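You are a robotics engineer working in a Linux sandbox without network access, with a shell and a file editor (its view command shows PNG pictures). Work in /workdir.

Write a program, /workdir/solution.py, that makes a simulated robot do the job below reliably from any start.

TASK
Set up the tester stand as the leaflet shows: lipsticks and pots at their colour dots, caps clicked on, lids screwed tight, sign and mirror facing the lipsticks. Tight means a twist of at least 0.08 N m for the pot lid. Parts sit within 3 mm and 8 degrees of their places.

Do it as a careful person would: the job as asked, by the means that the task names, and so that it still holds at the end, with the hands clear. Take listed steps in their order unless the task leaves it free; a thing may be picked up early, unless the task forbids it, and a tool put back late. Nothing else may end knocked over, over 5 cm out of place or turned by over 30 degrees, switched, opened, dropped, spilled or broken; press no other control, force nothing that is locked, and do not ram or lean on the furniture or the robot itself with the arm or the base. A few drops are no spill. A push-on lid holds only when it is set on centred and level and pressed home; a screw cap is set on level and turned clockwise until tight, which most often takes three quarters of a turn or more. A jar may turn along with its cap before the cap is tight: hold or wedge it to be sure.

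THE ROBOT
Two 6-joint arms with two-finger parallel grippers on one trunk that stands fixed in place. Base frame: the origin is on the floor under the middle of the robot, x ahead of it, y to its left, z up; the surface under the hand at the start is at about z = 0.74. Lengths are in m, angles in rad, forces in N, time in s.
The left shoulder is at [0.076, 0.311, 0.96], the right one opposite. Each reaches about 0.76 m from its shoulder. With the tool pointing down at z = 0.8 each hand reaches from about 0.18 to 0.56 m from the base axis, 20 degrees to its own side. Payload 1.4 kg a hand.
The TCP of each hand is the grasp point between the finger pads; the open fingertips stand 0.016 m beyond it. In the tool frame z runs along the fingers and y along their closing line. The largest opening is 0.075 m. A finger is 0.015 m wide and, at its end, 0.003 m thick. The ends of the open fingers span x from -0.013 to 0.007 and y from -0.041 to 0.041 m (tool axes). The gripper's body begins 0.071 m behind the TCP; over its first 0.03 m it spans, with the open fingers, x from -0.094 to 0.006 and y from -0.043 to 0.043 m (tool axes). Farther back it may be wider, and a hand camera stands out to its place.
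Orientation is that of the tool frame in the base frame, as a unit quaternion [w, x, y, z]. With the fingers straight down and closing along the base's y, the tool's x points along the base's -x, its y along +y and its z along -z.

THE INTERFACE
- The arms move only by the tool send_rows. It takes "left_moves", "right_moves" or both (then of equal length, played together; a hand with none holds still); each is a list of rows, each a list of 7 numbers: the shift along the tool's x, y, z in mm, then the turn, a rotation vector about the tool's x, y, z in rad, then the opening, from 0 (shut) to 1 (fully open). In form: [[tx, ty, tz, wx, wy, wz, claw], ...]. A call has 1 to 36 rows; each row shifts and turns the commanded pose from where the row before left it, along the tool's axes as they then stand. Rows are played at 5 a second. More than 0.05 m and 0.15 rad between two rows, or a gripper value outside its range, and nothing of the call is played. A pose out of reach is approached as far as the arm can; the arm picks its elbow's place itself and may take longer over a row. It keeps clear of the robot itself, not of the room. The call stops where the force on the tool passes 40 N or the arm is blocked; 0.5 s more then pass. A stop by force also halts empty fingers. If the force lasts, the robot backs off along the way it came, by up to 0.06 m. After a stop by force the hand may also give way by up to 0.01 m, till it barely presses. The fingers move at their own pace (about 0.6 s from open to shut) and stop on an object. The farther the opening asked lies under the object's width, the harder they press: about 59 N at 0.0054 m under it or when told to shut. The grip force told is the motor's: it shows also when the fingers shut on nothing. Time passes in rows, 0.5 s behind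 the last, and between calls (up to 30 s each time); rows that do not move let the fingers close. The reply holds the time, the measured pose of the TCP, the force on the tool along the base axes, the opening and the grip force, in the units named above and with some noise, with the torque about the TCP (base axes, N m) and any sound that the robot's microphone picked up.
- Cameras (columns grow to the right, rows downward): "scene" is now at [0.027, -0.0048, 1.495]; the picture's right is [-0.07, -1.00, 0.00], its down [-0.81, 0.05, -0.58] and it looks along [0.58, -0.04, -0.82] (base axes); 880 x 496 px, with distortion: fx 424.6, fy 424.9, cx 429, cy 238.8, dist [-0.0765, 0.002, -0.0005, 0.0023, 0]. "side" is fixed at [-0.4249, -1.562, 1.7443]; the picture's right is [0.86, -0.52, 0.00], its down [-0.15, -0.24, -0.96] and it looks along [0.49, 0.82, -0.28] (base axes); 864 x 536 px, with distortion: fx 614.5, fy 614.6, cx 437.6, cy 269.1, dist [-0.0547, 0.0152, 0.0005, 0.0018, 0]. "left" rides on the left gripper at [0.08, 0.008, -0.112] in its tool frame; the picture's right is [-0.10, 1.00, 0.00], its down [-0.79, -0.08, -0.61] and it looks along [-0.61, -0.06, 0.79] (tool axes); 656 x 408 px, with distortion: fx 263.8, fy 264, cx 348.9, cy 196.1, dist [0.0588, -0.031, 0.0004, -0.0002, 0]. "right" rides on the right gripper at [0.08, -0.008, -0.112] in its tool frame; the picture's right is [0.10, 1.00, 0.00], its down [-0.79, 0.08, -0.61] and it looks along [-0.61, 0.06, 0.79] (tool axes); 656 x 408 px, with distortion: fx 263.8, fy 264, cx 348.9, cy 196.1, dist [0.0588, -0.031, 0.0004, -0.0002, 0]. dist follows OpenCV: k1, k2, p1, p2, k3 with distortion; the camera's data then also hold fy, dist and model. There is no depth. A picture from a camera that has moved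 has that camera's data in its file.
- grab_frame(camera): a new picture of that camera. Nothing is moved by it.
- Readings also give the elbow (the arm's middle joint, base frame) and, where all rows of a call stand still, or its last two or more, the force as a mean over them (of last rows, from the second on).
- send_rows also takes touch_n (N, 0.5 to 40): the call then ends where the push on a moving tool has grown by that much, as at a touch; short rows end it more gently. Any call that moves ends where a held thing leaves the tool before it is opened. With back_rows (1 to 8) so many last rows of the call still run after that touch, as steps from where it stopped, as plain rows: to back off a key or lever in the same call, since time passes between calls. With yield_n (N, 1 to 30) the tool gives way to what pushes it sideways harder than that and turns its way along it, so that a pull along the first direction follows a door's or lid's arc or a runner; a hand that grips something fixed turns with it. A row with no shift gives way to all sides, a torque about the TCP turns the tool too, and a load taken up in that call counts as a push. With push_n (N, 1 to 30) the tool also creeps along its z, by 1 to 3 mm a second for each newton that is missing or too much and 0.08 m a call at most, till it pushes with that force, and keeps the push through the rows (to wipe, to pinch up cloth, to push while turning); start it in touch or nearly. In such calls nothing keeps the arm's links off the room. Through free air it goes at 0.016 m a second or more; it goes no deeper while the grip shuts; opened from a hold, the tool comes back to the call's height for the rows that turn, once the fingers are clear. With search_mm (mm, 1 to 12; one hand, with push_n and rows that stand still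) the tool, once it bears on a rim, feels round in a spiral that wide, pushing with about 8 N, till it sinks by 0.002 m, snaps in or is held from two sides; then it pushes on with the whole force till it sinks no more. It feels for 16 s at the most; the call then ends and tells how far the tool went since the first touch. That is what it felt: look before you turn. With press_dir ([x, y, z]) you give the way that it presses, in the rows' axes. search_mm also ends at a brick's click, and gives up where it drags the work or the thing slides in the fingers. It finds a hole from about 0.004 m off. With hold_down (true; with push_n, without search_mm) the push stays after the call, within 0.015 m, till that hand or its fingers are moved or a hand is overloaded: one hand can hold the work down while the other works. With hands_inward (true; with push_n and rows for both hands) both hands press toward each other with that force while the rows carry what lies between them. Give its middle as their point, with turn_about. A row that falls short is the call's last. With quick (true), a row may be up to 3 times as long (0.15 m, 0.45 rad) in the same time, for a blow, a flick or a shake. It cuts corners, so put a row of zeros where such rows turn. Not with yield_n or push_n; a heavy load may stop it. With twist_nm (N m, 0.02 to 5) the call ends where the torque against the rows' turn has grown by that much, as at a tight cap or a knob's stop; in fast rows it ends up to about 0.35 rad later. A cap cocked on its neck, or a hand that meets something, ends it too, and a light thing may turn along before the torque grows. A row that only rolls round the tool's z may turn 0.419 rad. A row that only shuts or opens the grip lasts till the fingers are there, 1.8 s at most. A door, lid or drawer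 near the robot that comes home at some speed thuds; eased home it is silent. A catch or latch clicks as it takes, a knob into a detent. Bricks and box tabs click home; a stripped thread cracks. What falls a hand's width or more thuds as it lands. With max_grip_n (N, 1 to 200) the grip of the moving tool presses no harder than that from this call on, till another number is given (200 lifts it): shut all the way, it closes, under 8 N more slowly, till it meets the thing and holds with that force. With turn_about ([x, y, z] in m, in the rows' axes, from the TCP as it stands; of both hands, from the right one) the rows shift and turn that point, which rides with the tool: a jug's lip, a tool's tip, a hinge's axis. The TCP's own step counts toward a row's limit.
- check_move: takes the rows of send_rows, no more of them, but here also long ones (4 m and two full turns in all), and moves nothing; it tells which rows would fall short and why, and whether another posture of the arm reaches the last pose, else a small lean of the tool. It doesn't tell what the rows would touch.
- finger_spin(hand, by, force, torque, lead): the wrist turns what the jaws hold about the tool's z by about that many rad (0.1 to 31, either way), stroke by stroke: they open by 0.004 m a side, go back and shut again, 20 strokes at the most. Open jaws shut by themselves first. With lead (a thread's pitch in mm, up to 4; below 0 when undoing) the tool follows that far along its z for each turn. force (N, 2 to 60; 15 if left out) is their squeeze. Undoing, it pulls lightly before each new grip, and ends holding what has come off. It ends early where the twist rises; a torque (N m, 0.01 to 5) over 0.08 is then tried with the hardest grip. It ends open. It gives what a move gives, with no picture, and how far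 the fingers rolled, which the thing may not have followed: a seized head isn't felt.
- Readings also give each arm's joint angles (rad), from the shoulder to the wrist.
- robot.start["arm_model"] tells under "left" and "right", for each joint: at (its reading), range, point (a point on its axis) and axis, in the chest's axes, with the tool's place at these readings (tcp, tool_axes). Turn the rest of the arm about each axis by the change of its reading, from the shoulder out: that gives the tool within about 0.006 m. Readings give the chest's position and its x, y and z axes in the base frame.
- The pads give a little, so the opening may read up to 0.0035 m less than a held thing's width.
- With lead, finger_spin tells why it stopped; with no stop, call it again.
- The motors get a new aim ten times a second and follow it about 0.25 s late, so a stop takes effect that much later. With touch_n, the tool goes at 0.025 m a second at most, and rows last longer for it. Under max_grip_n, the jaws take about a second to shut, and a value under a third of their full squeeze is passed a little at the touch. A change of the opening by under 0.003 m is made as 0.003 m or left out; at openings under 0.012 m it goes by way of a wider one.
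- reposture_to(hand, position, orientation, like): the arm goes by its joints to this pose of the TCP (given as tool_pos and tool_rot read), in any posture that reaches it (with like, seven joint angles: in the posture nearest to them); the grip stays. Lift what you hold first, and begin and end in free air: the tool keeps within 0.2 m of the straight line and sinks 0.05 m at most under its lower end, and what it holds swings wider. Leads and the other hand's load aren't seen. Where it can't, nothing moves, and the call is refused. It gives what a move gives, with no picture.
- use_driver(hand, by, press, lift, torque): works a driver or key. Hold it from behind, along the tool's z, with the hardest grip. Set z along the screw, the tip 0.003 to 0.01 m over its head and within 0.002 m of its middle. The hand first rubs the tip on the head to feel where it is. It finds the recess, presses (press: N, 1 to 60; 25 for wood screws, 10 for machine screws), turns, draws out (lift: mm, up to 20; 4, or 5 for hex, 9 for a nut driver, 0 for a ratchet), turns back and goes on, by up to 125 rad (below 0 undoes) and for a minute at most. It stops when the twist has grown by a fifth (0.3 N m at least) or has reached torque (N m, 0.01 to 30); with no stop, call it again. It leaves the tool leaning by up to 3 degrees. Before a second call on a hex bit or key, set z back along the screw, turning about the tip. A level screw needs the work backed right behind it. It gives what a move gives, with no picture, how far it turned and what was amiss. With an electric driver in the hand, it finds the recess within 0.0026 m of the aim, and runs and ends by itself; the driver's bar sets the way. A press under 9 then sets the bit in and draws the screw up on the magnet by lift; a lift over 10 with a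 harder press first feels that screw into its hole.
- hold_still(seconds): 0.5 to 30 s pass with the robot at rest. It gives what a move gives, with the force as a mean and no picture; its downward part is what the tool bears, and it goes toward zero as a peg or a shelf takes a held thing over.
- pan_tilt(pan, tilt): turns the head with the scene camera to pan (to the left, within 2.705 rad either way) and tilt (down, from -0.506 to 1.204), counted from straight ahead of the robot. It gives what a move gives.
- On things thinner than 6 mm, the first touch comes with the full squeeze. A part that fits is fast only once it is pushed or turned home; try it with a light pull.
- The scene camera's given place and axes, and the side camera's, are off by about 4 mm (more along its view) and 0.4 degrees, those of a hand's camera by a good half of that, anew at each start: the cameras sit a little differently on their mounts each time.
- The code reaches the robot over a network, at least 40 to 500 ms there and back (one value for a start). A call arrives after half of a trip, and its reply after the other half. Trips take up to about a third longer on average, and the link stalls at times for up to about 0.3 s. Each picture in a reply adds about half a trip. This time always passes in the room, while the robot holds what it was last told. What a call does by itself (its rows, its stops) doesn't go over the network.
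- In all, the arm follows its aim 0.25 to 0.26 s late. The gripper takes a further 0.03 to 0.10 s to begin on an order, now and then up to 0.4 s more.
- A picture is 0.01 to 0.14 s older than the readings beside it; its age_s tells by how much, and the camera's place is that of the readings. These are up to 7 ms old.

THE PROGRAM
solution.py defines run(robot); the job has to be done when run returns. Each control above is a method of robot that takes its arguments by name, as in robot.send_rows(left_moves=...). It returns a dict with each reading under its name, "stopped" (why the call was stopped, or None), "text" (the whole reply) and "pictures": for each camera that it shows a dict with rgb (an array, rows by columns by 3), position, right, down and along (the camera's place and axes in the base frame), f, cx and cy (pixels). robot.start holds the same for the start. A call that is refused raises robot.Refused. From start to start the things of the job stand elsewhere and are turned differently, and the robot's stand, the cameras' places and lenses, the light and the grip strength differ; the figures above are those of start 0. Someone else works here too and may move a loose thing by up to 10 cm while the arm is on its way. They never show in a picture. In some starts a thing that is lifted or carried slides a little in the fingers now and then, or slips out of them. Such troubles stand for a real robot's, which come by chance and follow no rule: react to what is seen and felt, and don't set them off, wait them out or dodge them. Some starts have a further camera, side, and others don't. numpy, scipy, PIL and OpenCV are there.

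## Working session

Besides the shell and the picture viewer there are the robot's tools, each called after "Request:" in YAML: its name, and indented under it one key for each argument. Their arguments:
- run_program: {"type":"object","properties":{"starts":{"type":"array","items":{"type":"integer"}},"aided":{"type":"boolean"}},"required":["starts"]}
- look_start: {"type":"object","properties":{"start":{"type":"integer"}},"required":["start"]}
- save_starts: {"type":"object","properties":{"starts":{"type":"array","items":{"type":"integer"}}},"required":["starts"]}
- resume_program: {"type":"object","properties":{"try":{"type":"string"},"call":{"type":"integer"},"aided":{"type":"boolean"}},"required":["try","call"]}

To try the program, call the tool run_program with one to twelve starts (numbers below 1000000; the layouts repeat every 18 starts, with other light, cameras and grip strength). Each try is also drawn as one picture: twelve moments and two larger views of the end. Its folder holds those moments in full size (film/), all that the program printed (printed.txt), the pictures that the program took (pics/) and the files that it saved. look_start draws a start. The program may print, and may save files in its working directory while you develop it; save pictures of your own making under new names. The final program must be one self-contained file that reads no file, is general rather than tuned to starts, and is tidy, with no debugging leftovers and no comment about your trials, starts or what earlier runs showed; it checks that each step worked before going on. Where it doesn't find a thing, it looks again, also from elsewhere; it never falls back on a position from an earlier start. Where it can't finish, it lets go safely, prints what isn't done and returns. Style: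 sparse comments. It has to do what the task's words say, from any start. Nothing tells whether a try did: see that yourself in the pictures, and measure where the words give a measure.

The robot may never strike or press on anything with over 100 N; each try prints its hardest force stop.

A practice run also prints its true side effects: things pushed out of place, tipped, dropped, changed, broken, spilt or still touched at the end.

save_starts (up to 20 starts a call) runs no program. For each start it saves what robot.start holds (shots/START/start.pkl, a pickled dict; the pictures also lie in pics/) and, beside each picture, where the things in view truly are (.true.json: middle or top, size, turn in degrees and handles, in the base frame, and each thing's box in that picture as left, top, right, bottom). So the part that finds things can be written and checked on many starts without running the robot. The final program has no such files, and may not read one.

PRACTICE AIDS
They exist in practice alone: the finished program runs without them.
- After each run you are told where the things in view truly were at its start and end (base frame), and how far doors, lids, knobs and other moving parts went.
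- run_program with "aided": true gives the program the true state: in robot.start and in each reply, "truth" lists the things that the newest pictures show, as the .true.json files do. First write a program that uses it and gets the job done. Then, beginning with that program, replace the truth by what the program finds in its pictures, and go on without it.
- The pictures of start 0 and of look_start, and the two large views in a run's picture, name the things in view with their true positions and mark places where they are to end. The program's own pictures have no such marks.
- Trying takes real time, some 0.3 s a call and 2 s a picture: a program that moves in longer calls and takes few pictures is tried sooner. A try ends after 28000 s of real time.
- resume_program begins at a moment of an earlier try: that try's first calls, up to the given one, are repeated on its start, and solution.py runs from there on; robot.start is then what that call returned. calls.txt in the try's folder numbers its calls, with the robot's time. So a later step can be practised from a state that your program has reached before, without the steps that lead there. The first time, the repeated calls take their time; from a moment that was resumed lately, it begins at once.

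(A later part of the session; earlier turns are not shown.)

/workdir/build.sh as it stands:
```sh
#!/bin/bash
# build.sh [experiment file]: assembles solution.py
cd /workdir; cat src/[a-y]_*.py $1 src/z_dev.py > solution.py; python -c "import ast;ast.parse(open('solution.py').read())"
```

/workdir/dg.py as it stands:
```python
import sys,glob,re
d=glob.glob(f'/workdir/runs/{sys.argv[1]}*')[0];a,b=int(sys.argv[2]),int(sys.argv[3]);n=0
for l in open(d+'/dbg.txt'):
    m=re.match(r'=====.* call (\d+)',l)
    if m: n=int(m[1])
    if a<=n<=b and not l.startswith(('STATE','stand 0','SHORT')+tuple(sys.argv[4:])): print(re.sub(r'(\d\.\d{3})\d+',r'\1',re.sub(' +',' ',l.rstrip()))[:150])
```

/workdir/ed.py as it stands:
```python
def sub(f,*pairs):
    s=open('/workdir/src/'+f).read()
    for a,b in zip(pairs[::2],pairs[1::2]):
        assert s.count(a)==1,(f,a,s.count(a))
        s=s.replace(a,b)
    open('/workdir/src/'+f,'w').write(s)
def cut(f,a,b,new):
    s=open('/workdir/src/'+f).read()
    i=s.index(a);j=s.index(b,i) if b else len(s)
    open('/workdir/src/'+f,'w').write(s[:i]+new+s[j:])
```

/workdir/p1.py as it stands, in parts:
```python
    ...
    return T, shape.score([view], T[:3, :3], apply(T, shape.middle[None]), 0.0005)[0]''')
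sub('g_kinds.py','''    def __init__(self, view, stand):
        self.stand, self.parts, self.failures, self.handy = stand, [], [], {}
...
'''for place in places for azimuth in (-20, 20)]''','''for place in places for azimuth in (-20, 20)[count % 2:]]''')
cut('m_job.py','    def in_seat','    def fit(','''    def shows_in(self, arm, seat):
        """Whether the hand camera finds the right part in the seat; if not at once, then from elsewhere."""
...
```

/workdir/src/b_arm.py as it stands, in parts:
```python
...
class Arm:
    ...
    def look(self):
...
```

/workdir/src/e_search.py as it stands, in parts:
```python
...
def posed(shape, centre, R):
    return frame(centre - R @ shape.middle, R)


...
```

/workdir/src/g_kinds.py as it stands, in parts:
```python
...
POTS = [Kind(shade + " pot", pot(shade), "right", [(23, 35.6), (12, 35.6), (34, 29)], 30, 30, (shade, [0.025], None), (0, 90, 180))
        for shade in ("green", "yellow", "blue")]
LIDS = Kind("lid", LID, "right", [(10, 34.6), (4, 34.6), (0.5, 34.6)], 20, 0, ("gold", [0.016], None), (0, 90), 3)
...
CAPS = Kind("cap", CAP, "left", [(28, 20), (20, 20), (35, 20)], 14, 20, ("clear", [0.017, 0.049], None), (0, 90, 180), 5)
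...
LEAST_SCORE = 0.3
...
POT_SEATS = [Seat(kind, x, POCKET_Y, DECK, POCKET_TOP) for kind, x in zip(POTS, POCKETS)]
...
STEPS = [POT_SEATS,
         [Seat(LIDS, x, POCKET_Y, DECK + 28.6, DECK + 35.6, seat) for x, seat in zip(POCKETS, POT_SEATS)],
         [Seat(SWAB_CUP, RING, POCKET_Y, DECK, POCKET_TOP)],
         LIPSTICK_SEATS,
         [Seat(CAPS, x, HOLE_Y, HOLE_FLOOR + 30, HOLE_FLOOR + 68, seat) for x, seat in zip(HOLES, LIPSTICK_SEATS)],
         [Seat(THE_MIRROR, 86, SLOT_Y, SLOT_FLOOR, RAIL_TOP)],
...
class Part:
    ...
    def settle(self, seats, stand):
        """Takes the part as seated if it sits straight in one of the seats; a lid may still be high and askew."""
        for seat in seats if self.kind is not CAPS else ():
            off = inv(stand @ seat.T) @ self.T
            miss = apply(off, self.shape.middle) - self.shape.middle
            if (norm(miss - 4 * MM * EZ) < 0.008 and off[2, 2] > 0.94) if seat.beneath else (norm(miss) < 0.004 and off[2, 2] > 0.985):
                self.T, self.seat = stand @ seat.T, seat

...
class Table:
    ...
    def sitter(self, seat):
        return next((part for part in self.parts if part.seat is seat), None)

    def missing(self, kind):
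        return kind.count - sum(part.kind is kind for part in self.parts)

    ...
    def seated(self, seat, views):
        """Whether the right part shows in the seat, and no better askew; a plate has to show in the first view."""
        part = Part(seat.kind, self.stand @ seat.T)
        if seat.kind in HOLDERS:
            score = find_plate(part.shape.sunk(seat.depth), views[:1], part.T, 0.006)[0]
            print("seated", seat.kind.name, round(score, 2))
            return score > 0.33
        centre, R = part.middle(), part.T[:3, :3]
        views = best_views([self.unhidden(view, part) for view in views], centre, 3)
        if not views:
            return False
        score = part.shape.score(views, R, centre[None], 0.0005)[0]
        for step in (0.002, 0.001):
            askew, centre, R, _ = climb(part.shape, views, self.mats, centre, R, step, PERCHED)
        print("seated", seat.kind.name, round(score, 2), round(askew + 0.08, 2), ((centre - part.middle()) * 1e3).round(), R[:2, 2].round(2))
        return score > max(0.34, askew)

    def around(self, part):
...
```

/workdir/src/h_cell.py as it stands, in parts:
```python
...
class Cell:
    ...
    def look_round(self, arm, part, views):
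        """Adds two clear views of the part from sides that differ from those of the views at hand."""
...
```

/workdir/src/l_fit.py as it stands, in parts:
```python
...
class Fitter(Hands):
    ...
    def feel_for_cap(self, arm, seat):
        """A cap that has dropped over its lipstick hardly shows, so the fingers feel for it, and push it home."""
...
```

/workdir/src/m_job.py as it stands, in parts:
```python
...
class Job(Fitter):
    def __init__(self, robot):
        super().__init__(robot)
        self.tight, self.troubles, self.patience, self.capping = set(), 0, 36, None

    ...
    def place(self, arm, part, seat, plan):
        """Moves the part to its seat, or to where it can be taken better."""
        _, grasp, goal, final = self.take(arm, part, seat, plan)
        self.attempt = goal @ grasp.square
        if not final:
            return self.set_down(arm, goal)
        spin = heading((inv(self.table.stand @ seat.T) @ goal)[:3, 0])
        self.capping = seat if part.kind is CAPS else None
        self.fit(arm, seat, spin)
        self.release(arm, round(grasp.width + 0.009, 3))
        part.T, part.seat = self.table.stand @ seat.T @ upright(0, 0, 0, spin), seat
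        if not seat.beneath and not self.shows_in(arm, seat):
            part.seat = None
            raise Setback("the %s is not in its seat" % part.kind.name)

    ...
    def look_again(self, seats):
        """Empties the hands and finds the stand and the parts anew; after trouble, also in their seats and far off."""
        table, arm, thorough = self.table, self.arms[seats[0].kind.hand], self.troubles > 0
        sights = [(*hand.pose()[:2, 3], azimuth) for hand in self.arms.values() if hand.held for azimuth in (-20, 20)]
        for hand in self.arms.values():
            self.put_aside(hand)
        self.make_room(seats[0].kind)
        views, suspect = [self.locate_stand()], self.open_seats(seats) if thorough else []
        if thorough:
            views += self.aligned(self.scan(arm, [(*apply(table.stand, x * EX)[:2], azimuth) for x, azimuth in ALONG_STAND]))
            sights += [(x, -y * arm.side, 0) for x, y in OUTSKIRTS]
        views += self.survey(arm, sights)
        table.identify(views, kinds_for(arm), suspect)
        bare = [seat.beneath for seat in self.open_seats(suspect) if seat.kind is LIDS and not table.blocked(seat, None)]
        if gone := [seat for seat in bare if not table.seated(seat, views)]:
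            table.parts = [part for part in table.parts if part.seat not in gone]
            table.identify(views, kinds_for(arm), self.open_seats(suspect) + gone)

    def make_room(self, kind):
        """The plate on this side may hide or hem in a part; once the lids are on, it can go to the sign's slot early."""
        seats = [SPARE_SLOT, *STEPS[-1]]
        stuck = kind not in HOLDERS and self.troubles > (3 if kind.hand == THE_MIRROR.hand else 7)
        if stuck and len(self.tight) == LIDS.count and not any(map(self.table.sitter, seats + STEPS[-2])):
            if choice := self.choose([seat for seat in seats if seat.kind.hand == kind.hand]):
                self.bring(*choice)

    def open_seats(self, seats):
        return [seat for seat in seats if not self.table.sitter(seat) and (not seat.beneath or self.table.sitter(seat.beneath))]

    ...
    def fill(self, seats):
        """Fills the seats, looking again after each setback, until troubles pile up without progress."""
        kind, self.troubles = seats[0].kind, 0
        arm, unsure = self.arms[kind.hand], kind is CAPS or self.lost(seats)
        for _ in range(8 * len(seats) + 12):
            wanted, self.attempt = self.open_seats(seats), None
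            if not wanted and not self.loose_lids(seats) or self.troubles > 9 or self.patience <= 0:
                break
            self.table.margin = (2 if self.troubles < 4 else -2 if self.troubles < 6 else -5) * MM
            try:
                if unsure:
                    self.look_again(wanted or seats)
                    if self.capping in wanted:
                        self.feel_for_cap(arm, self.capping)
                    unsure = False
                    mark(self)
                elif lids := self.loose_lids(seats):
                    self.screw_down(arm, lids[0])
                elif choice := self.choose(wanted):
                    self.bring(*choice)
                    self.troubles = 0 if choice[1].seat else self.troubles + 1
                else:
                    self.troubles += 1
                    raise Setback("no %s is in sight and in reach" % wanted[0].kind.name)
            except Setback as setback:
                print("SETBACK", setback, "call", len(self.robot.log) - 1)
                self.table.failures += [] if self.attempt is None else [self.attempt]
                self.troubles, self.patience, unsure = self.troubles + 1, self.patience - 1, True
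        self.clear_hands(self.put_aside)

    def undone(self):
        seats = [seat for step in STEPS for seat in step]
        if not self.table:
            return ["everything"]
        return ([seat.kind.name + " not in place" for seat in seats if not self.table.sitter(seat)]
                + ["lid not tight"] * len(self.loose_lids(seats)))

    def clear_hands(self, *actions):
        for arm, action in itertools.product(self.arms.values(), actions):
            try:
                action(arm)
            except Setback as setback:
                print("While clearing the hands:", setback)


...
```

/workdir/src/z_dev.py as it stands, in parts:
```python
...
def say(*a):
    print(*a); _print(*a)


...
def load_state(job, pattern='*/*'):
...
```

Request:
run_program:
  starts: [67,55,68,70,64,54,63,46]

```text
start 67: the program ran to its end; ended at 341 s after 181 calls; force stops 0; side effects: none; picture: runs/052_start67/film.png
truly, at the start (base frame, m): tester stand middle [0.534, -0.123, 0.76], turned -167.0 degrees; tester lipstick middle [0.53, 0.165, 0.78], turned -90.0 degrees; tester lipstick middle [0.395, 0.244, 0.749], turned 92.0 degrees; tester lipstick middle [0.462, 0.06, 0.774], turned -115.0 degrees; tester lipstick middle [0.53, 0.215, 0.78], turned -90.0 degrees; tester lipstick middle [0.392, 0.195, 0.749], turned -89.0 degrees; cream pot middle [0.495, -0.463, 0.764], turned -12.0 degrees; cream pot middle [0.476, -0.312, 0.764], turned 40.0 degrees; cream pot middle [0.502, -0.375, 0.764], turned -92.0 degrees; swab cup middle [0.633, -0.466, 0.78], turned -100.0 degrees; tester sign middle [0.655, 0.19, 0.796], turned -90.0 degrees; tester mirror middle [0.668, -0.413, 0.796], turned -90.0 degrees; lipstick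 cap middle [0.597, 0.277, 0.756], turned 98.0 degrees; lipstick cap middle [0.613, 0.209, 0.756], turned -177.0 degrees; lipstick cap middle [0.581, 0.171, 0.756], turned 174.0 degrees; lipstick cap middle [0.59, 0.11, 0.767], turned 0.0 degrees
truly, at the end (base frame, m): tester stand middle [0.334, -0.042, 0.76], turned -90.0 degrees; tester lipstick middle [0.541, 0.167, 0.78], turned -92.0 degrees; tester lipstick middle [0.395, 0.244, 0.749], turned 92.0 degrees; tester lipstick middle [0.462, 0.06, 0.774], turned -115.0 degrees; tester lipstick middle [0.542, 0.217, 0.78], turned -91.0 degrees; tester lipstick middle [0.392, 0.195, 0.749], turned -89.0 degrees; cream pot middle [0.497, -0.464, 0.764], turned -11.0 degrees; cream pot middle [0.478, -0.312, 0.764], turned 40.0 degrees; cream pot middle [0.504, -0.375, 0.764], turned -91.0 degrees; swab cup middle [0.636, -0.466, 0.78], turned -100.0 degrees; tester sign middle [0.397, 0.007, 0.81], turned -90.0 degrees; tester mirror middle [0.396, -0.129, 0.81], turned -91.0 degrees; lipstick cap middle [0.611, 0.282, 0.756], turned 87.0 degrees; lipstick cap middle [0.623, 0.21, 0.756], turned 178.0 degrees; lipstick cap middle [0.589, 0.172, 0.756], turned 178.0 degrees; lipstick cap middle [0.6, 0.11, 0.767], turned -1.0 degrees
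mats [array([ -2.,  10., -10.]), array([ 0., -1., 20.])] [True, True]

start 55: the program ran to its end; ended at 450 s after 186 calls; force stops 0; side effects: none; picture: runs/052_start55/film.png
truly, at the start (base frame, m): tester stand middle [0.528, -0.136, 0.76], turned -165.0 degrees; tester lipstick middle [0.53, 0.165, 0.78], turned -90.0 degrees; tester lipstick middle [0.448, 0.29, 0.78], turned 177.0 degrees; tester lipstick middle [0.47, 0.115, 0.78], turned -90.0 degrees; tester lipstick middle [0.53, 0.24, 0.78], turned 38.0 degrees; tester lipstick middle [0.468, 0.159, 0.78], turned -109.0 degrees; cream pot middle [0.475, -0.44, 0.764], turned -90.0 degrees; cream pot middle [0.466, -0.282, 0.764], turned 0.0 degrees; cream pot middle [0.487, -0.373, 0.764], turned 90.0 degrees; swab cup middle [0.602, -0.315, 0.78], turned 125.0 degrees; tester sign middle [0.655, 0.19, 0.796], turned -90.0 degrees; tester mirror middle [0.655, -0.415, 0.796], turned -90.0 degrees; lipstick cap middle [0.607, 0.277, 0.756], turned 96.0 degrees; lipstick cap middle [0.593, 0.185, 0.756], turned -36.0 degrees; lipstick cap middle [0.576, 0.143, 0.756], turned -42.0 degrees; lipstick cap middle [0.632, 0.029, 0.75], turned 101.0 degrees
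truly, at the end (base frame, m): tester stand middle [0.331, -0.038, 0.76], turned -90.0 degrees; tester lipstick middle [0.538, 0.164, 0.78], turned -90.0 degrees; tester lipstick middle [0.456, 0.289, 0.78], turned 177.0 degrees; tester lipstick middle [0.478, 0.115, 0.78], turned -90.0 degrees; tester lipstick middle [0.538, 0.24, 0.78], turned 38.0 degrees; tester lipstick middle [0.476, 0.158, 0.78], turned -109.0 degrees; cream pot middle [0.477, -0.442, 0.764], turned -89.0 degrees; cream pot middle [0.466, -0.283, 0.764], turned 1.0 degrees; cream pot middle [0.488, -0.374, 0.764], turned 91.0 degrees; swab cup middle [0.603, -0.315, 0.78], turned 125.0 degrees; tester sign middle [0.393, 0.011, 0.81], turned -89.0 degrees; tester mirror middle [0.394, -0.125, 0.81], turned -90.0 degrees; lipstick cap middle [0.616, 0.276, 0.756], turned 96.0 degrees; lipstick cap middle [0.602, 0.184, 0.756], turned -37.0 degrees; lipstick cap middle [0.584, 0.142, 0.756], turned -42.0 degrees; lipstick cap middle [0.632, 0.029, 0.75], turned 101.0 degrees
mats [array([-0.,  7.,  0.]), array([1., 1., 0.])] [True, True]

start 68: the program ran to its end; ended at 407 s after 233 calls; force stops 0; side effects: none; picture: runs/052_start68/film.png
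truly, at the start (base frame, m): tester stand middle [0.48, -0.145, 0.76], turned -178.0 degrees; tester lipstick middle [0.507, 0.1, 0.78], turned 91.0 degrees; tester lipstick middle [0.443, 0.261, 0.778], turned -179.0 degrees; tester lipstick middle [0.468, 0.063, 0.78], turned -90.0 degrees; tester lipstick middle [0.529, 0.163, 0.78], turned -90.0 degrees; tester lipstick middle [0.46, 0.16, 0.78], turned 68.0 degrees; cream pot middle [0.482, -0.485, 0.764], turned 37.0 degrees; cream pot middle [0.475, -0.35, 0.764], turned -90.0 degrees; cream pot middle [0.475, -0.42, 0.764], turned -90.0 degrees; swab cup middle [0.721, -0.38, 0.757], turned -90.0 degrees; tester sign middle [0.654, 0.137, 0.796], turned -90.0 degrees; tester mirror middle [0.655, -0.465, 0.796], turned -90.0 degrees; lipstick cap middle [0.613, 0.228, 0.756], turned -113.0 degrees; lipstick cap middle [0.6, 0.195, 0.756], turned 163.0 degrees; lipstick cap middle [0.606, 0.147, 0.756], turned 143.0 degrees; lipstick cap middle [0.611, -0.01, 0.75], turned 97.0 degrees
truly, at the end (base frame, m): tester stand middle [0.337, -0.034, 0.76], turned -90.0 degrees; tester lipstick middle [0.516, 0.101, 0.78], turned 91.0 degrees; tester lipstick middle [0.453, 0.264, 0.778], turned 179.0 degrees; tester lipstick middle [0.477, 0.065, 0.78], turned -91.0 degrees; tester lipstick middle [0.539, 0.164, 0.78], turned -91.0 degrees; tester lipstick middle [0.471, 0.163, 0.78], turned 68.0 degrees; cream pot middle [0.485, -0.487, 0.764], turned 37.0 degrees; cream pot middle [0.478, -0.352, 0.764], turned -89.0 degrees; cream pot middle [0.479, -0.422, 0.764], turned -90.0 degrees; swab cup middle [0.723, -0.38, 0.757], turned -90.0 degrees; tester sign middle [0.399, 0.016, 0.81], turned -90.0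 degrees; tester mirror middle [0.399, -0.119, 0.81], turned -90.0 degrees; lipstick cap middle [0.626, 0.231, 0.756], turned -114.0 degrees; lipstick cap middle [0.611, 0.194, 0.756], turned 165.0 degrees; lipstick cap middle [0.615, 0.147, 0.756], turned 145.0 degrees; lipstick cap middle [0.611, -0.01, 0.75], turned 97.0 degrees
mats [array([-1., 10.,  0.]), array([  2.,   4., -10.])] [True, True]

start 70: the program ran to its end; ended at 374 s after 186 calls; force stops 0; side effects: none; picture: runs/052_start70/film.png
truly, at the start (base frame, m): tester stand middle [0.471, -0.097, 0.76], turned 154.0 degrees; tester lipstick middle [0.529, 0.156, 0.78], turned -90.0 degrees; tester lipstick middle [0.287, 0.231, 0.774], turned -92.0 degrees; tester lipstick middle [0.463, 0.136, 0.78], turned 124.0 degrees; tester lipstick middle [0.552, 0.193, 0.78], turned -10.0 degrees; tester lipstick middle [0.469, 0.18, 0.78], turned -90.0 degrees; cream pot middle [0.475, -0.44, 0.764], turned -90.0 degrees; cream pot middle [0.475, -0.3, 0.764], turned -90.0 degrees; cream pot middle [0.462, -0.378, 0.764], turned -120.0 degrees; swab cup middle [0.721, -0.268, 0.774], turned -88.0 degrees; tester sign middle [0.654, 0.181, 0.796], turned -90.0 degrees; tester mirror middle [0.655, -0.415, 0.796], turned -90.0 degrees; lipstick cap middle [0.603, 0.279, 0.756], turned 5.0 degrees; lipstick cap middle [0.589, 0.211, 0.767], turned 0.0 degrees; lipstick cap middle [0.589, 0.156, 0.767], turned 0.0 degrees; lipstick cap middle [0.579, 0.109, 0.756], turned -164.0 degrees
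truly, at the end (base frame, m): tester stand middle [0.336, -0.034, 0.76], turned -91.0 degrees; tester lipstick middle [0.537, 0.157, 0.78], turned -91.0 degrees; tester lipstick middle [0.287, 0.231, 0.774], turned -92.0 degrees; tester lipstick middle [0.471, 0.139, 0.78], turned 124.0 degrees; tester lipstick middle [0.561, 0.194, 0.78], turned -11.0 degrees; tester lipstick middle [0.478, 0.184, 0.78], turned -91.0 degrees; cream pot middle [0.478, -0.442, 0.764], turned -89.0 degrees; cream pot middle [0.476, -0.301, 0.764], turned -89.0 degrees; cream pot middle [0.464, -0.38, 0.764], turned -119.0 degrees; swab cup middle [0.721, -0.268, 0.774], turned -88.0 degrees; tester sign middle [0.398, 0.014, 0.81], turned -91.0 degrees; tester mirror middle [0.398, -0.121, 0.81], turned -91.0 degrees; lipstick cap middle [0.614, 0.277, 0.756], turned -84.0 degrees; lipstick cap middle [0.598, 0.212, 0.767], turned -1.0 degrees; lipstick cap middle [0.597, 0.156, 0.767], turned -1.0 degrees; lipstick cap middle [0.585, 0.111, 0.756], turned 106.0 degrees
mats [array([ -2.,   8., -10.]), array([ 0.,  2., 10.])] [True, True]

start 64: the program ran to its end; ended at 338 s after 181 calls; force stops 0; side effects: none; picture: runs/052_start64/film.png
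truly, at the start (base frame, m): tester stand middle [0.54, -0.09, 0.76], turned -90.0 degrees; tester lipstick middle [0.53, 0.165, 0.78], turned -90.0 degrees; tester lipstick middle [0.293, 0.255, 0.774], turned -30.0 degrees; tester lipstick middle [0.456, 0.134, 0.78], turned 25.0 degrees; tester lipstick middle [0.53, 0.215, 0.78], turned -90.0 degrees; tester lipstick middle [0.47, 0.19, 0.78], turned -90.0 degrees; cream pot middle [0.465, -0.441, 0.764], turned -90.0 degrees; cream pot middle [0.473, -0.305, 0.764], turned -60.0 degrees; cream pot middle [0.465, -0.371, 0.764], turned -90.0 degrees; swab cup middle [0.644, -0.326, 0.78], turned -156.0 degrees; tester sign middle [0.655, 0.19, 0.796], turned -90.0 degrees; tester mirror middle [0.645, -0.416, 0.796], turned -90.0 degrees; lipstick cap middle [0.574, 0.275, 0.756], turned -52.0 degrees; lipstick cap middle [0.572, 0.209, 0.756], turned -161.0 degrees; lipstick cap middle [0.564, 0.16, 0.756], turned 120.0 degrees; lipstick cap middle [0.619, 0.074, 0.754], turned -35.0 degrees
truly, at the end (base frame, m): tester stand middle [0.329, -0.041, 0.76], turned -89.0 degrees; tester lipstick middle [0.541, 0.164, 0.78], turned -90.0 degrees; tester lipstick middle [0.293, 0.255, 0.774], turned -30.0 degrees; tester lipstick middle [0.466, 0.133, 0.78], turned 26.0 degrees; tester lipstick middle [0.541, 0.214, 0.78], turned -89.0 degrees; tester lipstick middle [0.481, 0.189, 0.78], turned -90.0 degrees; cream pot middle [0.467, -0.443, 0.764], turned -90.0 degrees; cream pot middle [0.475, -0.306, 0.764], turned -60.0 degrees; cream pot middle [0.467, -0.372, 0.764], turned -90.0 degrees; swab cup middle [0.647, -0.327, 0.78], turned -156.0 degrees; tester sign middle [0.39, 0.009, 0.81], turned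 -89.0 degrees; tester mirror middle [0.392, -0.127, 0.81], turned -90.0 degrees; lipstick cap middle [0.584, 0.275, 0.756], turned -51.0 degrees; lipstick cap middle [0.583, 0.208, 0.756], turned -161.0 degrees; lipstick cap middle [0.579, 0.154, 0.756], turned -61.0 degrees; lipstick cap middle [0.626, 0.073, 0.754], turned -52.0 degrees
mats [array([-1., 11., 10.]), array([ -1.,   2., -10.])] [True, True]

start 54: the program ran to its end; ended at 358 s after 198 calls; force stops 0; side effects: none; picture: runs/052_start54/film.png
truly, at the start (base frame, m): tester stand middle [0.519, -0.083, 0.76], turned -86.0 degrees; tester lipstick middle [0.53, 0.165, 0.78], turned -90.0 degrees; tester lipstick middle [0.346, 0.301, 0.774], turned 80.0 degrees; tester lipstick middle [0.47, 0.115, 0.78], turned -90.0 degrees; tester lipstick middle [0.53, 0.215, 0.78], turned -90.0 degrees; tester lipstick middle [0.369, 0.204, 0.774], turned 170.0 degrees; cream pot middle [0.491, -0.428, 0.764], turned 50.0 degrees; cream pot middle [0.461, -0.271, 0.764], turned 135.0 degrees; cream pot middle [0.475, -0.37, 0.764], turned -90.0 degrees; swab cup middle [0.65, -0.292, 0.78], turned -179.0 degrees; tester sign middle [0.655, 0.19, 0.796], turned -90.0 degrees; tester mirror middle [0.655, -0.415, 0.796], turned -90.0 degrees; lipstick cap middle [0.602, 0.295, 0.756], turned 79.0 degrees; lipstick cap middle [0.6, 0.223, 0.756], turned 100.0 degrees; lipstick cap middle [0.568, 0.17, 0.756], turned -78.0 degrees; lipstick cap middle [0.576, 0.113, 0.756], turned -125.0 degrees
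truly, at the end (base frame, m): tester stand middle [0.342, -0.035, 0.76], turned -89.0 degrees; tester lipstick middle [0.537, 0.164, 0.78], turned -89.0 degrees; tester lipstick middle [0.346, 0.301, 0.774], turned 80.0 degrees; tester lipstick middle [0.478, 0.113, 0.78], turned -90.0 degrees; tester lipstick middle [0.537, 0.214, 0.78], turned -89.0 degrees; tester lipstick middle [0.369, 0.204, 0.774], turned 170.0 degrees; cream pot middle [0.496, -0.43, 0.764], turned 51.0 degrees; cream pot middle [0.463, -0.273, 0.764], turned 137.0 degrees; cream pot middle [0.48, -0.372, 0.764], turned -89.0 degrees; swab cup middle [0.654, -0.291, 0.78], turned -178.0 degrees; tester sign middle [0.404, 0.014, 0.81], turned -89.0 degrees; tester mirror middle [0.405, -0.121, 0.81], turned -90.0 degrees; lipstick cap middle [0.612, 0.294, 0.755], turned -10.0 degrees; lipstick cap middle [0.611, 0.224, 0.756], turned 11.0 degrees; lipstick cap middle [0.579, 0.17, 0.756], turned 13.0 degrees; lipstick cap middle [0.586, 0.111, 0.756], turned -37.0 degrees
mats [array([  2.,   6., -10.]), array([ 0.,  4., 20.])] [True, True]

start 63: the program ran to its end; ended at 340 s after 180 calls; force stops 0; side effects: none; picture: runs/052_start63/film.png
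truly, at the start (base frame, m): tester stand middle [0.54, -0.09, 0.76], turned -90.0 degrees; tester lipstick middle [0.537, 0.171, 0.78], turned -91.0 degrees; tester lipstick middle [0.335, 0.211, 0.774], turned 13.0 degrees; tester lipstick middle [0.476, 0.122, 0.78], turned -91.0 degrees; tester lipstick middle [0.538, 0.221, 0.78], turned -91.0 degrees; tester lipstick middle [0.392, 0.192, 0.774], turned -69.0 degrees; cream pot middle [0.475, -0.44, 0.764], turned -90.0 degrees; cream pot middle [0.492, -0.269, 0.764], turned 87.0 degrees; cream pot middle [0.473, -0.36, 0.764], turned -166.0 degrees; swab cup middle [0.702, -0.467, 0.774], turned 42.0 degrees; tester sign middle [0.663, 0.193, 0.796], turned -91.0 degrees; tester mirror middle [0.655, -0.415, 0.796], turned -90.0 degrees; lipstick cap middle [0.624, 0.284, 0.756], turned 94.0 degrees; lipstick cap middle [0.582, 0.219, 0.756], turned 96.0 degrees; lipstick cap middle [0.597, 0.169, 0.767], turned -1.0 degrees; lipstick cap middle [0.596, 0.114, 0.767], turned -1.0 degrees
truly, at the end (base frame, m): tester stand middle [0.339, -0.035, 0.76], turned -89.0 degrees; tester lipstick middle [0.544, 0.171, 0.78], turned -92.0 degrees; tester lipstick middle [0.335, 0.211, 0.774], turned 13.0 degrees; tester lipstick middle [0.481, 0.123, 0.78], turned -92.0 degrees; tester lipstick middle [0.545, 0.221, 0.78], turned -92.0 degrees; tester lipstick middle [0.392, 0.192, 0.774], turned -69.0 degrees; cream pot middle [0.478, -0.44, 0.764], turned -91.0 degrees; cream pot middle [0.497, -0.269, 0.764], turned 86.0 degrees; cream pot middle [0.477, -0.36, 0.764], turned -166.0 degrees; swab cup middle [0.705, -0.468, 0.774], turned 43.0 degrees; tester sign middle [0.401, 0.015, 0.81], turned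 -89.0 degrees; tester mirror middle [0.402, -0.121, 0.81], turned -90.0 degrees; lipstick cap middle [0.635, 0.284, 0.756], turned 8.0 degrees; lipstick cap middle [0.591, 0.219, 0.756], turned 9.0 degrees; lipstick cap middle [0.603, 0.169, 0.767], turned -2.0 degrees; lipstick cap middle [0.602, 0.114, 0.767], turned -2.0 degrees
mats [array([  1.,   5., -10.]), array([  1.,   5., -20.])] [True, True]

start 46: the program ran to its end; ended at 333 s after 180 calls; force stops 0; side effects: none; picture: runs/052_start46/film.png
truly, at the start (base frame, m): tester stand middle [0.54, -0.09, 0.76], turned -90.0 degrees; tester lipstick middle [0.53, 0.165, 0.78], turned -90.0 degrees; tester lipstick middle [0.293, 0.255, 0.774], turned -30.0 degrees; tester lipstick middle [0.456, 0.134, 0.78], turned 25.0 degrees; tester lipstick middle [0.53, 0.215, 0.78], turned -90.0 degrees; tester lipstick middle [0.47, 0.19, 0.78], turned -90.0 degrees; cream pot middle [0.465, -0.441, 0.764], turned -90.0 degrees; cream pot middle [0.473, -0.305, 0.764], turned -60.0 degrees; cream pot middle [0.465, -0.371, 0.764], turned -90.0 degrees; swab cup middle [0.644, -0.326, 0.78], turned -156.0 degrees; tester sign middle [0.655, 0.19, 0.796], turned -90.0 degrees; tester mirror middle [0.645, -0.416, 0.796], turned -90.0 degrees; lipstick cap middle [0.574, 0.275, 0.756], turned -52.0 degrees; lipstick cap middle [0.572, 0.209, 0.756], turned -161.0 degrees; lipstick cap middle [0.564, 0.16, 0.756], turned 120.0 degrees; lipstick cap middle [0.619, 0.074, 0.754], turned -35.0 degrees
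truly, at the end (base frame, m): tester stand middle [0.336, -0.038, 0.76], turned -90.0 degrees; tester lipstick middle [0.538, 0.165, 0.78], turned -91.0 degrees; tester lipstick middle [0.293, 0.255, 0.774], turned -30.0 degrees; tester lipstick middle [0.464, 0.136, 0.78], turned 23.0 degrees; tester lipstick middle [0.539, 0.216, 0.78], turned -91.0 degrees; tester lipstick middle [0.479, 0.192, 0.78], turned -91.0 degrees; cream pot middle [0.469, -0.445, 0.764], turned -89.0 degrees; cream pot middle [0.476, -0.307, 0.764], turned -60.0 degrees; cream pot middle [0.468, -0.374, 0.764], turned -90.0 degrees; swab cup middle [0.648, -0.329, 0.78], turned -157.0 degrees; tester sign middle [0.398, 0.011, 0.81], turned -89.0 degrees; tester mirror middle [0.399, -0.125, 0.81], turned -90.0 degrees; lipstick cap middle [0.583, 0.276, 0.756], turned -53.0 degrees; lipstick cap middle [0.581, 0.209, 0.756], turned -162.0 degrees; lipstick cap middle [0.573, 0.161, 0.756], turned 121.0 degrees; lipstick cap middle [0.624, 0.073, 0.754], turned -48.0 degrees
mats [array([ -2.,  10., -10.]), array([ -2.,   3., -10.])] [True, True]
```

```bash
cd /workdir && for f in runs/052_start*/dbg.txt; do echo "## $f"; grep -E "^(pinch|drawn|plate|RETRY|SETBACK|NOTE slid|seated)" $f | tr -s ' ' | cut -c1-70; done | head -120
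```

```text
## runs/052_start46/dbg.txt
pinch 0.0037 [-0.0254 -0.002 0.0015] [ 4.1 -1.6 2.9]
drawn [-0.0225 0.0012 0.0268] 0.0032 [-0.6 -0.3 -2.5]
plate 1.0 [ 0.8 0.1 -0. -0.3 -4.3 3.6]
seated mirror 0.54
pinch 0.0039 [-0.0249 -0. 0.0037] [ 0.7 -5.8 11.5]
drawn [-0.0216 -0.0003 0.027 ] 0.0032 [ 9.7 -3. 0. ]
plate 0.68 [ 2.8 -0. 0.1 4.5 -19.3 0.5]
seated sign 0.64
## runs/052_start54/dbg.txt
pinch 0.0034 [-0.0223 0.0025 -0.0012] [ 3.6 -1.8 2.7]
drawn [-0.0195 0.0018 0.0244] 0.003 [ 5.8 -0.6 -1.4]
plate 0.84 [ 0.4 0.1 -0. -0.3 -20.4 4.2]
seated mirror 0.58
pinch 0.0035 [-0.0234 0.0003 -0.0002] [ 8.5 -2.6 0.7]
drawn [-0.0102 -0.0022 0.0302] 0.0034 [ 9.1 -3.6 0. ]
plate 0.74 [ -2. 0.2 0.3 -6.1 132.2 -8.9]
RETRY
plate 0.84 [ -2. 0.2 0.2 -2.8 100.5 -7.4]
seated sign 0.62
## runs/052_start55/dbg.txt
pinch 0.0035 [-0.022 0.0008 -0.0006] [ 4.2 -2.9 3.4]
drawn [-0.0176 0.0011 0.0266] 0.0032 [ 0.1 0.6 -4. ]
plate 1.0 [ 1.5 0.1 0. 1.4 -11.4 4.4]
seated mirror 0.52
pinch 0.0049 [-0.0246 0.0024 0.0017] [ 5.3 -2.4 2.3]
drawn [-0.0232 -0.0008 0.0255] 0.0032 [ 2.4 -0.8 -3.8]
plate 0.74 [ 4. 0.1 0.1 1.3 -20. -2.5]
seated sign 0.65
## runs/052_start63/dbg.txt
pinch 0.0035 [-0.0218 0.0008 0.0019] [ 3.2 -1. 2.1]
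drawn [-0.0259 0.0004 0.0126] 0.0031 [ 5. -1.2 -2.9]
drawn [-0.0189 0.002 0.0283] 0.0031 [ 1. 0.3 -3. ]
plate 0.89 [-1.2 0.1 0. -0.8 19.8 2.6]
seated mirror 0.55
pinch 0.0035 [-0.0213 0.0002 -0.0006] [ 3.4 -2.7 2.5]
drawn [-0.0222 0.0017 0.0252] 0.0031 [ 8.2 -1.7 -1.7]
plate 0.68 [ 2.8 0.1 0. -1. -3.9 -3.3]
seated sign 0.62
## runs/052_start64/dbg.txt
pinch 0.0034 [-0.026 -0.0004 0.0033] [1.9 1. 4.4]
drawn [-0.0214 0.0007 0.0235] 0.0032 [ 5.1 -0.6 -0.9]
plate 0.9 [ 2.3 0.2 -0. 8.3 12.5 5.7]
seated mirror 0.54
pinch 0.0044 [-0.0221 0.0038 0.002 ] [ 4.1 -0.6 1. ]
drawn [-0.0208 0.0029 0.025 ] 0.0032 [ 6.7 -1.1 -0.7]
plate 0.42 [ 3.6 -0. 0.1 7. -19.8 1. ]
seated sign 0.64
## runs/052_start67/dbg.txt
pinch 0.0037 [-0.0243 0.0021 0.001 ] [5.3 0.5 7.8]
drawn [-0.0215 0. 0.0253] 0.0031 [ 2.9 -0.1 -2.3]
plate 0.75 [ 0.9 0. -0. -2.7 3.2 1.3]
seated mirror 0.59
pinch 0.0041 [-0.0212 0.0017 0.0016] [ 5.2 -0.4 1.9]
drawn [-0.0226 0.0012 0.0227] 0.0034 [ 5.9 -1.8 -2.1]
plate 0.37 [ 3.2 -0. 0. -1.6 -3.9 1. ]
seated sign 0.62
## runs/052_start68/dbg.txt
pinch 0.0033 [-0.0207 -0.0005 -0.0016] [ 5.2 -1.7 2.1]
drawn [-0.0183 0.0014 0.0269] 0.003 [ 1.3 -0.1 -3.3]
plate 1.0 [ 3.5 0.2 -0.1 2.2 28.5 7.1]
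RETRY
plate 0.95 [ 3.6 0.1 -0.1 3.1 35.5 3.5]
RETRY
plate 1.0 [ 3.5 0.2 -0.1 1.9 28.6 7.1]
RETRY
plate 0.95 [ 3.6 0.2 -0.1 2.5 35.4 3.8]
seated mirror 0.56
pinch 0.0041 [-0.0264 0.0031 0.0026] [ 6.9 -3.5 0.6]
drawn [-0.023 0.0036 0.0256] 0.0033 [ 3.8 -0.6 -2.4]
plate 1.0 [ -1.2 -0.1 -0. -3.1 -19.4 1. ]
seated sign 0.66
## runs/052_start70/dbg.txt
pinch 0.0036 [-0.0184 0.0026 -0.0002] [ 6. -3.2 3.1]
drawn [-0.0164 0.0035 0.0293] 0.003 [ 3.3 0.6 -1.7]
plate 0.85 [ 0.4 -0. -0. 4.2 -12.5 -0.4]
seated mirror 0.58
pinch 0.0036 [-0.0234 -0.0001 0.0009] [ 4.6 -1.8 1.9]
drawn [-0.0211 -0.0016 0.0242] 0.0033 [ 8.1 -1.3 -1.3]
plate 0.75 [-2.7 0. -0. -3.3 -4.3 -4.1]
seated sign 0.63
```

```bash
cd /workdir && grep -h "^plate" runs/048_start*/dbg.txt | tr -s ' ' | cut -c1-70 | head -20; python dg.py 052_start68 0 500 | awk '/===== mirror/,/===== sign/' | head -60; grep -n "def find_held_plate" -A22 src/e_search.py
```

```text
plate 1.0 [ 1.2 0.1 0. 1.7 -12.2 4.6]
plate 0.95 [ 3.3 0.1 -0. -1.6 11.9 -4.3]
plate 0.8 [ 0.4 -0. -0. 3.1 3.4 -0.8]
plate 0.63 [ 3.9 -0.1 -0. 3.1 4.8 4.2]
plate 0.95 [ -1.3 -0. 0. 0. -11.5 0.8]
plate 0.68 [ 0.4 -0. -0. 6.7 4.4 1.8]
plate 0.8 [ 1.2 0.1 0. 0.1 -28.6 4.9]
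plate 0.95 [ 0.4 -0. 0. 2.7 12. 0.3]
plate 0.84 [ 0.8 0.1 0. -0.5 -20.5 3.6]
plate 0.74 [ 2. -0. 0. 6.5 -11.9 0.8]
plate 1.0 [ 2.4 0. 0.1 0.5 -20.2 1.7]
plate 0.8 [ 0.4 0.1 0. -1. 4.2 1.9]
plate 0.89 [ 0. 0.3 -0. 2.6 28.3 -10.8]
plate 0.47 [ 0. 0. 0. 12.7 35.7 -0.6]
plate 0.9 [-1.2 0.1 0. -2.1 3.6 4.2]
plate 0.42 [-4. -0. 0.1 7.9 20. 1.2]
plate 0.21 [-3.6 -0. 0.1 7.5 20.2 1.6]
plate 0.74 [ 4.8 0. -0.3 0.7 68.2 -1.9]
plate 0.9 [ 0.4 0. -0. 2.3 -12.6 0. ]
plate 0.84 [ 2. 0. 0. 3.7 -19.3 -1.3]
===== mirror right call 109 221.0
spot plate 0.37 [0.005 0. 0. ]
take mirror 2.75 True lean 0.0 skew 0.418 0.026 0.087
sharpen 0.43 0.85 [-0.658 -0.340 -0.073]
sharpen 0.35 0.85 [-0.069 0.064 0.008]
miss [-0.9 -0.6 -0.2 2.6 -1.2 2.5]
pinch 0.003 [-0.020 -0.000 -0.001] [ 5.2 -1.7 2.1]
drawn [-0.018 0.001 0.026] 0.003 [ 1.3 -0.1 -3.3]
width 0.003 55.9
held plate 0.88
plate 1.0 [ 3.5 0.2 -0.1 2.2 28.5 7.1]
 hover [1.6 3.7 8.1] [ 151. -212. -2.] [0.8 0.1 1.5] 0.003
 touch [ 1.4 3.8 -3.8] [ 146. -216. 0.] [0.7 0.1 6. ] 0.003
 shoved [ 0.4 4.1 -4.1] [ 151. -218. -3.] [4.9 2. 0.8] 0.003
 shoved [ 0.8 5.3 -7.2] [ 149. -111. 8.] [-3.8 -2.5 -1.2] 0.003
 shoved [-0.1 5.7 -7.8] [146. -6. 6.] [-5.2 -2.5 -0.2] 0.003
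 shoved [ 0.4 6.3 -7.6] [149. -7. 9.] [-4.6 -2. -0.6] 0.003
 end [ 1.4 5.2 -8.2] [152. -5. 14.] [0.6 2. 5.9] 0.003
 end [ 1.1 3.9 -4.1] [90. -8. 3.] [-5. -2.9 4.2] 0.003
 end [1.1 3.5 1.4] [16. -9. 2.] [-4.5 -3.5 6.6] 0.003
 home [1.5 3.4 0.7] [ 17. -16. -3.] [-0.4 0.7 15.4] 0.003
RETRY
held plate 0.87
plate 0.95 [ 3.6 0.1 -0.1 3.1 35.5 3.5]
 hover [3. 3.2 8. ] [ 151. -214. -6.] [ 0.7 -0.1 1.9] 0.003
 touch [3.7 3.4 2.1] [ 136. -225. 11.] [-0.7 0.4 9.5] 0.003
 shoved [2.5 4. 1.7] [ 140. -226. 8.] [1. 1.6 9.8] 0.003
 shoved [3.1 4.3 1.9] [ 140. -129. 6.] [-5. -2.1 3.8] 0.003
 shoved [3.1 3.9 1.9] [140. -21. 4.] [-5.6 -2. 5.7] 0.003
 shoved [3.4 4. 1.6] [143. -20. 4.] [0.2 0.8 9.8] 0.003
RETRY
held plate 0.84
plate 1.0 [ 3.5 0.2 -0.1 1.9 28.6 7.1]
 hover [1.1 4.6 7.7] [ 154. -215. 1.] [-0.2 0.5 1. ] 0.003
 touch [ 0.6 4.7 -4.1] [ 150. -216. -2.] [ 0.3 -0.3 5.7] 0.003
 shoved [ 0. 5.4 -4.1] [ 153. -213. 20.] [5.9 2.8 0.3] 0.003
 shoved [ 0.2 6.5 -7.1] [ 150. -111. 8.] [-3.4 -2.4 -0.4] 0.003
 shoved [-0.7 8.7 -8.4] [161. -4. 4.] [-5.1 -2.9 -0.9] 0.003
 shoved [ 0.6 7.5 -7.9] [155. -5. 7.] [-4.7 -1.6 0. ] 0.003
 end [ 0.7 4.6 -8.4] [151. -4. 7.] [0.8 3. 5.5] 0.003
 end [ 0.4 3.8 -4.3] [89. -4. 2.] [-5. -3.5 3.9] 0.003
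 end [1.1 3. 1.5] [ 15. -10. 4.] [-5.6 -2.9 7. ] 0.003
 home [1.4 3.3 0.6] [ 17. -16. -2.] [ 0.3 0.6 16.9] 0.003
RETRY
held plate 0.86
plate 0.95 [ 3.6 0.2 -0.1 2.5 35.4 3.8]
 hover [4.1 4.8 9.1] [ 152. -214. -7.] [0.4 0.5 1.2] 0.003
 touch [4.2 3.8 1.8] [ 153. -216. -7.] [-1. 1.7 9.5] 0.003
 shoved [3.2 5. 1.9] [ 164. -227. -6.] [3.5 1.5 4.6] 0.003
 shoved [ 0.1 10. -7.3] [ 161. -114. 9.] [-3.3 -2.2 -1.2] 0.003
 shoved [-0.2 11.1 -8.6] [166. -3. 7.] [-4.3 -2.4 -0.3] 0.003
 shoved [ 0.4 9.1 -8.6] [160. -5. 3.] [-4.6 -2.6 -1.6] 0.003
 end [ 0.8 -0.4 -8.1] [142. -7. 6.] [2.8 4.2 0.1] 0.003
 end [ 0.1 -1.2 -12.4] [74. -0. 0.] [-5.1 -3. -0.4] 0.003
 end [ -0.2 -2.1 -14.8] [-2. 0. -0.] [-4.5 -3.3 -0.8] 0.003
 home [ 0.6 0.2 -17.6] [ 6. -4. -2.] [-1.2 0.5 5.9] 0.003
seated mirror 0.56
===== sign left call 191 345.9
148:def find_held_plate(shape, view, prior, pinch):
149-    """A held plate is seen edge on: its lower near corner ends a dark strip, and its upper one begins a bluer strip."""
150-    end, light = np.sign(apply(inv(prior), view.T[:3, 3])[0]) * shape.size[0] / 2, np.log(smoothed(view) + 10)
151-    corners = np.array([(end, 0, 0), (end, 0, shape.size[2]), (end / 2, 0, shape.size[2])]) - pinch[:3, 3]
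152-    shifts, steps, options = np.arange(-16, 16, 0.4)[:, None] * MM * EX, np.array([1.5, 3, 6])[:, None, None], []
153-    for roll, turn in itertools.product(np.arange(-0.04, 0.041, 0.01), np.arange(-0.3, 0.3, 0.008)):
154-        T = prior @ pinch @ twist((0, 0, 0, roll, turn, 0))
155-        low, high, top = view.project(apply(T, corners[:, None] + shifts))
156-        down, along = unit(low - high) * steps, unit(top - high) * steps
157-        tip = (sample(light, low + down) - sample(light, low - down))[..., 1].mean(0)
158-        edge = (sample(light, high + along) - sample(light, high + down))[..., 2].mean(0)
159-        strip = ((high - low) * unit(top - high)).sum(1) > 15
160-        scores = strip * (tip + 0.7 * np.minimum(edge, 0.9)) - 4 * norm(shifts) - 0.3 * abs(turn) - abs(roll)
161-        options.append((scores.max(), T @ frame(shifts[scores.argmax()]) @ inv(pinch)))
162-    print("held plate", round(max(option[0] for option in options), 2))
163-    return max(options, key=lambda option: option[0])[1]
164-
165-
166-def fit_shape(shape, view, prior, axes, shift, turn, slope=(0, 0)):
167-    """The pose near the prior that the view shows, and its score. Shift and turn tell how freely the shape may
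168-    move along and about the axes; as it moves, it rises by the slope."""
169-    shifts = np.array(list(itertools.product(*(np.arange(-8, 8.1) * MM if s > 0.0015 else [0] for s in shift)))) @ axes.T
170-    shifts[:, 2] += shifts[:, :2] @ slope
```

```bash
cd /workdir && python - <<'E'
from ed import *
sub('g_kinds.py','''        return score > max(0.34, askew)
''','''        if seat.kind is LIDS and askew > LEAST_SCORE:
            part.T = posed(part.shape, centre, R)
            part.settle([seat], self.stand)
        return score > max(0.34, askew) or bool(part.seat)
''')
sub('m_job.py','self.patience, self.capping = set(), 0, 36, None','self.patience, self.covering = set(), 0, 36, None',
'self.capping = seat if part.kind is CAPS else None','self.covering = seat if seat.beneath else None',
'''                    if self.capping in wanted:
                        self.feel_for_cap(arm, self.capping)
''','''                    if self.covering in self.open_seats(seats):
                        self.feel_for_cover(arm, self.covering)
''',
'''        if gone := [seat for seat in bare if not table.seated(seat, views)]:''','''        if gone := [seat for seat in bare if not table.missing(LIDS) and not table.seated(seat, views)]:''',
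'''    def make_room(self, kind):''','''    def feel_for_cover(self, arm, seat):
        """A cap or lid that was lost over its seat may sit there unseen; of a lid, the try to tighten it tells."""
        if seat.kind is CAPS:
            self.feel_for_cap(arm, seat)
        elif self.table.missing(LIDS):
            self.table.parts.append(Part(LIDS, self.table.stand @ seat.T, seat))
            self.covering = None

    def make_room(self, kind):''')
E
ls runs/048_start57/*.state | head; cat > exp/e63.py <<'E'


def run(robot):
    job = Job(robot)
    load_state(job, '048_start57/c0326')
    t = job.table
    t.parts = [p for p in t.parts if p.kind is not POTS[1]] + [Part(POTS[1], t.stand @ POT_SEATS[1].T, POT_SEATS[1])]
    job.troubles, job.covering = 1, STEPS[1][1]
    job.look_again(STEPS[1][1:])
    say([bool(t.sitter(s)) for s in STEPS[0] + STEPS[1]])
    job.fill(STEPS[1])
    job.clear_hands(job.put_aside, job.park)
    say(job.undone())
    job.look_round(job.arms['right'], t.sitter(STEPS[1][1]), [job.arms['right'].look()])
E
./build.sh exp/e63.py
```

```text
runs/048_start57/c0097.state
runs/048_start57/c0173.state
runs/048_start57/c0326.state
runs/048_start57/c0395.state
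runs/048_start57/c0461.state
runs/048_start57/c0600.state
runs/048_start57/c0617.state
runs/048_start57/c0898.state
runs/048_start57/c0946.state
runs/048_start57/c0993.state
```

Request:
resume_program:
  try: "048_start57"
  call: 326

```text
start 57: the program ran to its end; ended at 947 s after 189 calls; force stops 0; side effects: none; picture: runs/053_start57/film.png
truly, at the start (base frame, m): tester stand middle [0.49, -0.04, 0.76], turned -90.0 degrees; tester lipstick middle [0.48, 0.215, 0.78], turned -90.0 degrees; tester lipstick middle [0.428, 0.341, 0.78], turned 149.0 degrees; tester lipstick middle [0.443, 0.187, 0.78], turned 72.0 degrees; tester lipstick middle [0.48, 0.265, 0.78], turned -90.0 degrees; tester lipstick middle [0.389, 0.211, 0.78], turned 142.0 degrees; cream pot middle [0.425, -0.39, 0.764], turned -90.0 degrees; cream pot middle [0.425, -0.25, 0.764], turned -90.0 degrees; cream pot middle [0.425, -0.32, 0.764], turned -90.0 degrees; swab cup middle [0.671, -0.221, 0.757], turned 101.0 degrees; tester sign middle [0.605, 0.24, 0.796], turned -90.0 degrees; tester mirror middle [0.605, -0.365, 0.796], turned -90.0 degrees; lipstick cap middle [0.57, 0.331, 0.756], turned 59.0 degrees; lipstick cap middle [0.54, 0.27, 0.767], turned 0.0 degrees; lipstick cap middle [0.516, 0.23, 0.756], turned -56.0 degrees; lipstick cap middle [0.573, 0.179, 0.756], turned 151.0 degrees
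truly, at the end (base frame, m): tester stand middle [0.33, -0.043, 0.76], turned -90.0 degrees; tester lipstick middle [0.48, 0.215, 0.78], turned -90.0 degrees; tester lipstick middle [0.428, 0.341, 0.78], turned 149.0 degrees; tester lipstick middle [0.443, 0.187, 0.78], turned 72.0 degrees; tester lipstick middle [0.48, 0.265, 0.78], turned -90.0 degrees; tester lipstick middle [0.389, 0.211, 0.78], turned 142.0 degrees; cream pot middle [0.337, 0.055, 0.778], turned -2.0 degrees; cream pot middle [0.337, -0.009, 0.778], turned -92.0 degrees; cream pot middle [0.338, -0.073, 0.778], turned -92.0 degrees; swab cup middle [0.671, -0.221, 0.757], turned 101.0 degrees; tester sign middle [0.605, 0.24, 0.796], turned -90.0 degrees; tester mirror middle [0.605, -0.365, 0.796], turned -90.0 degrees; lipstick cap middle [0.57, 0.331, 0.756], turned 59.0 degrees; lipstick cap middle [0.54, 0.27, 0.767], turned 0.0 degrees; lipstick cap middle [0.516, 0.23, 0.756], turned -56.0 degrees; lipstick cap middle [0.573, 0.179, 0.756], turned 151.0 degrees
[True, True, True, True, True, False]
['swab cup not in place', 'red lipstick not in place', 'orange lipstick not in place', 'pink lipstick not in place', 'purple lipstick not in place', 'brown lipstick not in place', 'cap not in place', 'cap not in place', 'cap not in place', 'cap not in place', 'cap not in place', 'mirror not in place', 'sign not in place']
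```

```bash
cd /workdir && python dg.py 053_start57 0 2000 | head -70
```

```text
LOADED /workdir/runs/048_start57/c0326.state 0.032
NOTE hole [ 0.549 -0.304 0.752]
found mirror 0.53 [ 0.608 -0.365 0.796 ] [0. 0. 1.] False
found swab cup 0.56 [ 0.676 -0.222 0.756] [0.99 0.12 0. ] False
found lid 0.63 [ 0.549 -0.304 0.752] [0. 0. 1.] False
seated lid 0.09 0.54 [0. 1. 6.] [-0.29 0.08]
seated blue pot 0.6 0.61 [ 2. 1. -3.] [0. 0.]
[True, True, True, True, True, False]
 gripped [ 1. -0.6 -4.3] [-2. 0. -4.] [-0.5 -0.8 2.3] 0.033
 stroke 3.6 12 15 0.033
 gripped [ 0.1 0.1 -4.7] [ 3. -0. -1.] [0.8 0.7 2.8] 0.033
 1.0 18 0.08 [-0.7 -1.2 -4.7]
 3.7 18 0.09 [-1.6 1.4 -6.1]
 stroke 3.7 11 18 0.033
 gripped [-0.3 -0.2 -5.6] [-1. 2. -4.] [ 0.6 -0.4 2.9] 0.033
 2.35 58 0.63 [-2.5 0.4 -6. ]
 stroke 2.35 16 58 0.033
===== lid right call 109 804.5
spot 1 lid 0.65 0.66 [-1. 1. 0.] 0
take lid 0.23 True lean 0.0 skew 0.0 0.049 0.01
sharpen 0.62 1.0 [ 0.300 -0.104 -0.013]
sharpen 0.64 1.0 [ 0.400 -0.014 0.089]
miss [ 0.1 -0.5 0.3 0.7 2.7 0.7]
width 0.033 16.5
hold 0.47 [-0.8 -0. -0. 0. 0.1 -0. ]
hold 0.53 [-1.3 0. -0.1 -0. -0.4 0. ]
hold 0.54 [ 0.9 -0. 0.1 0. 0.3 -0. ]
 hover [ 0.2 -0.2 3.1] [ 2. -0. 6.] [0.3 0.4 2.1] 0.033
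 down [-0.7 -0.6 -1.8] [ 0. 1. -2.] [ 1.3 -0.5 5.8] 0.033
 turned [ 0.2 -1.2 -6.6] [ -10. 2. 2699.] [3.2 2.9 1.3] 0.033
 gripped [ 0.5 -0.7 -4. ] [-0. -0. -4.] [-1. -0.1 2.6] 0.033
 stroke 3.75 18 7 0.033
 gripped [ 0.5 -0.7 -5.4] [ 0. 0. -3.] [0.7 0.1 1.3] 0.033
 1.1 17 0.08 [-0.8 -1.6 -4.7]
 2.45 18 0.14 [-1.9 0. -6.5]
 2.55 22 0.18 [-2. 0. -6.4]
 2.65 26 0.22 [-1.9 0.2 -6.5]
 2.75 51 0.47 [-1.9 0. -6.6]
 stroke 2.750 10 51 0.033
['swab cup not in place', 'red lipstick not in place', 'orange lipstick not in place', 'pink lipstick not in place', 'purple lipstick not in place', '
cpu 9 calls 190
```

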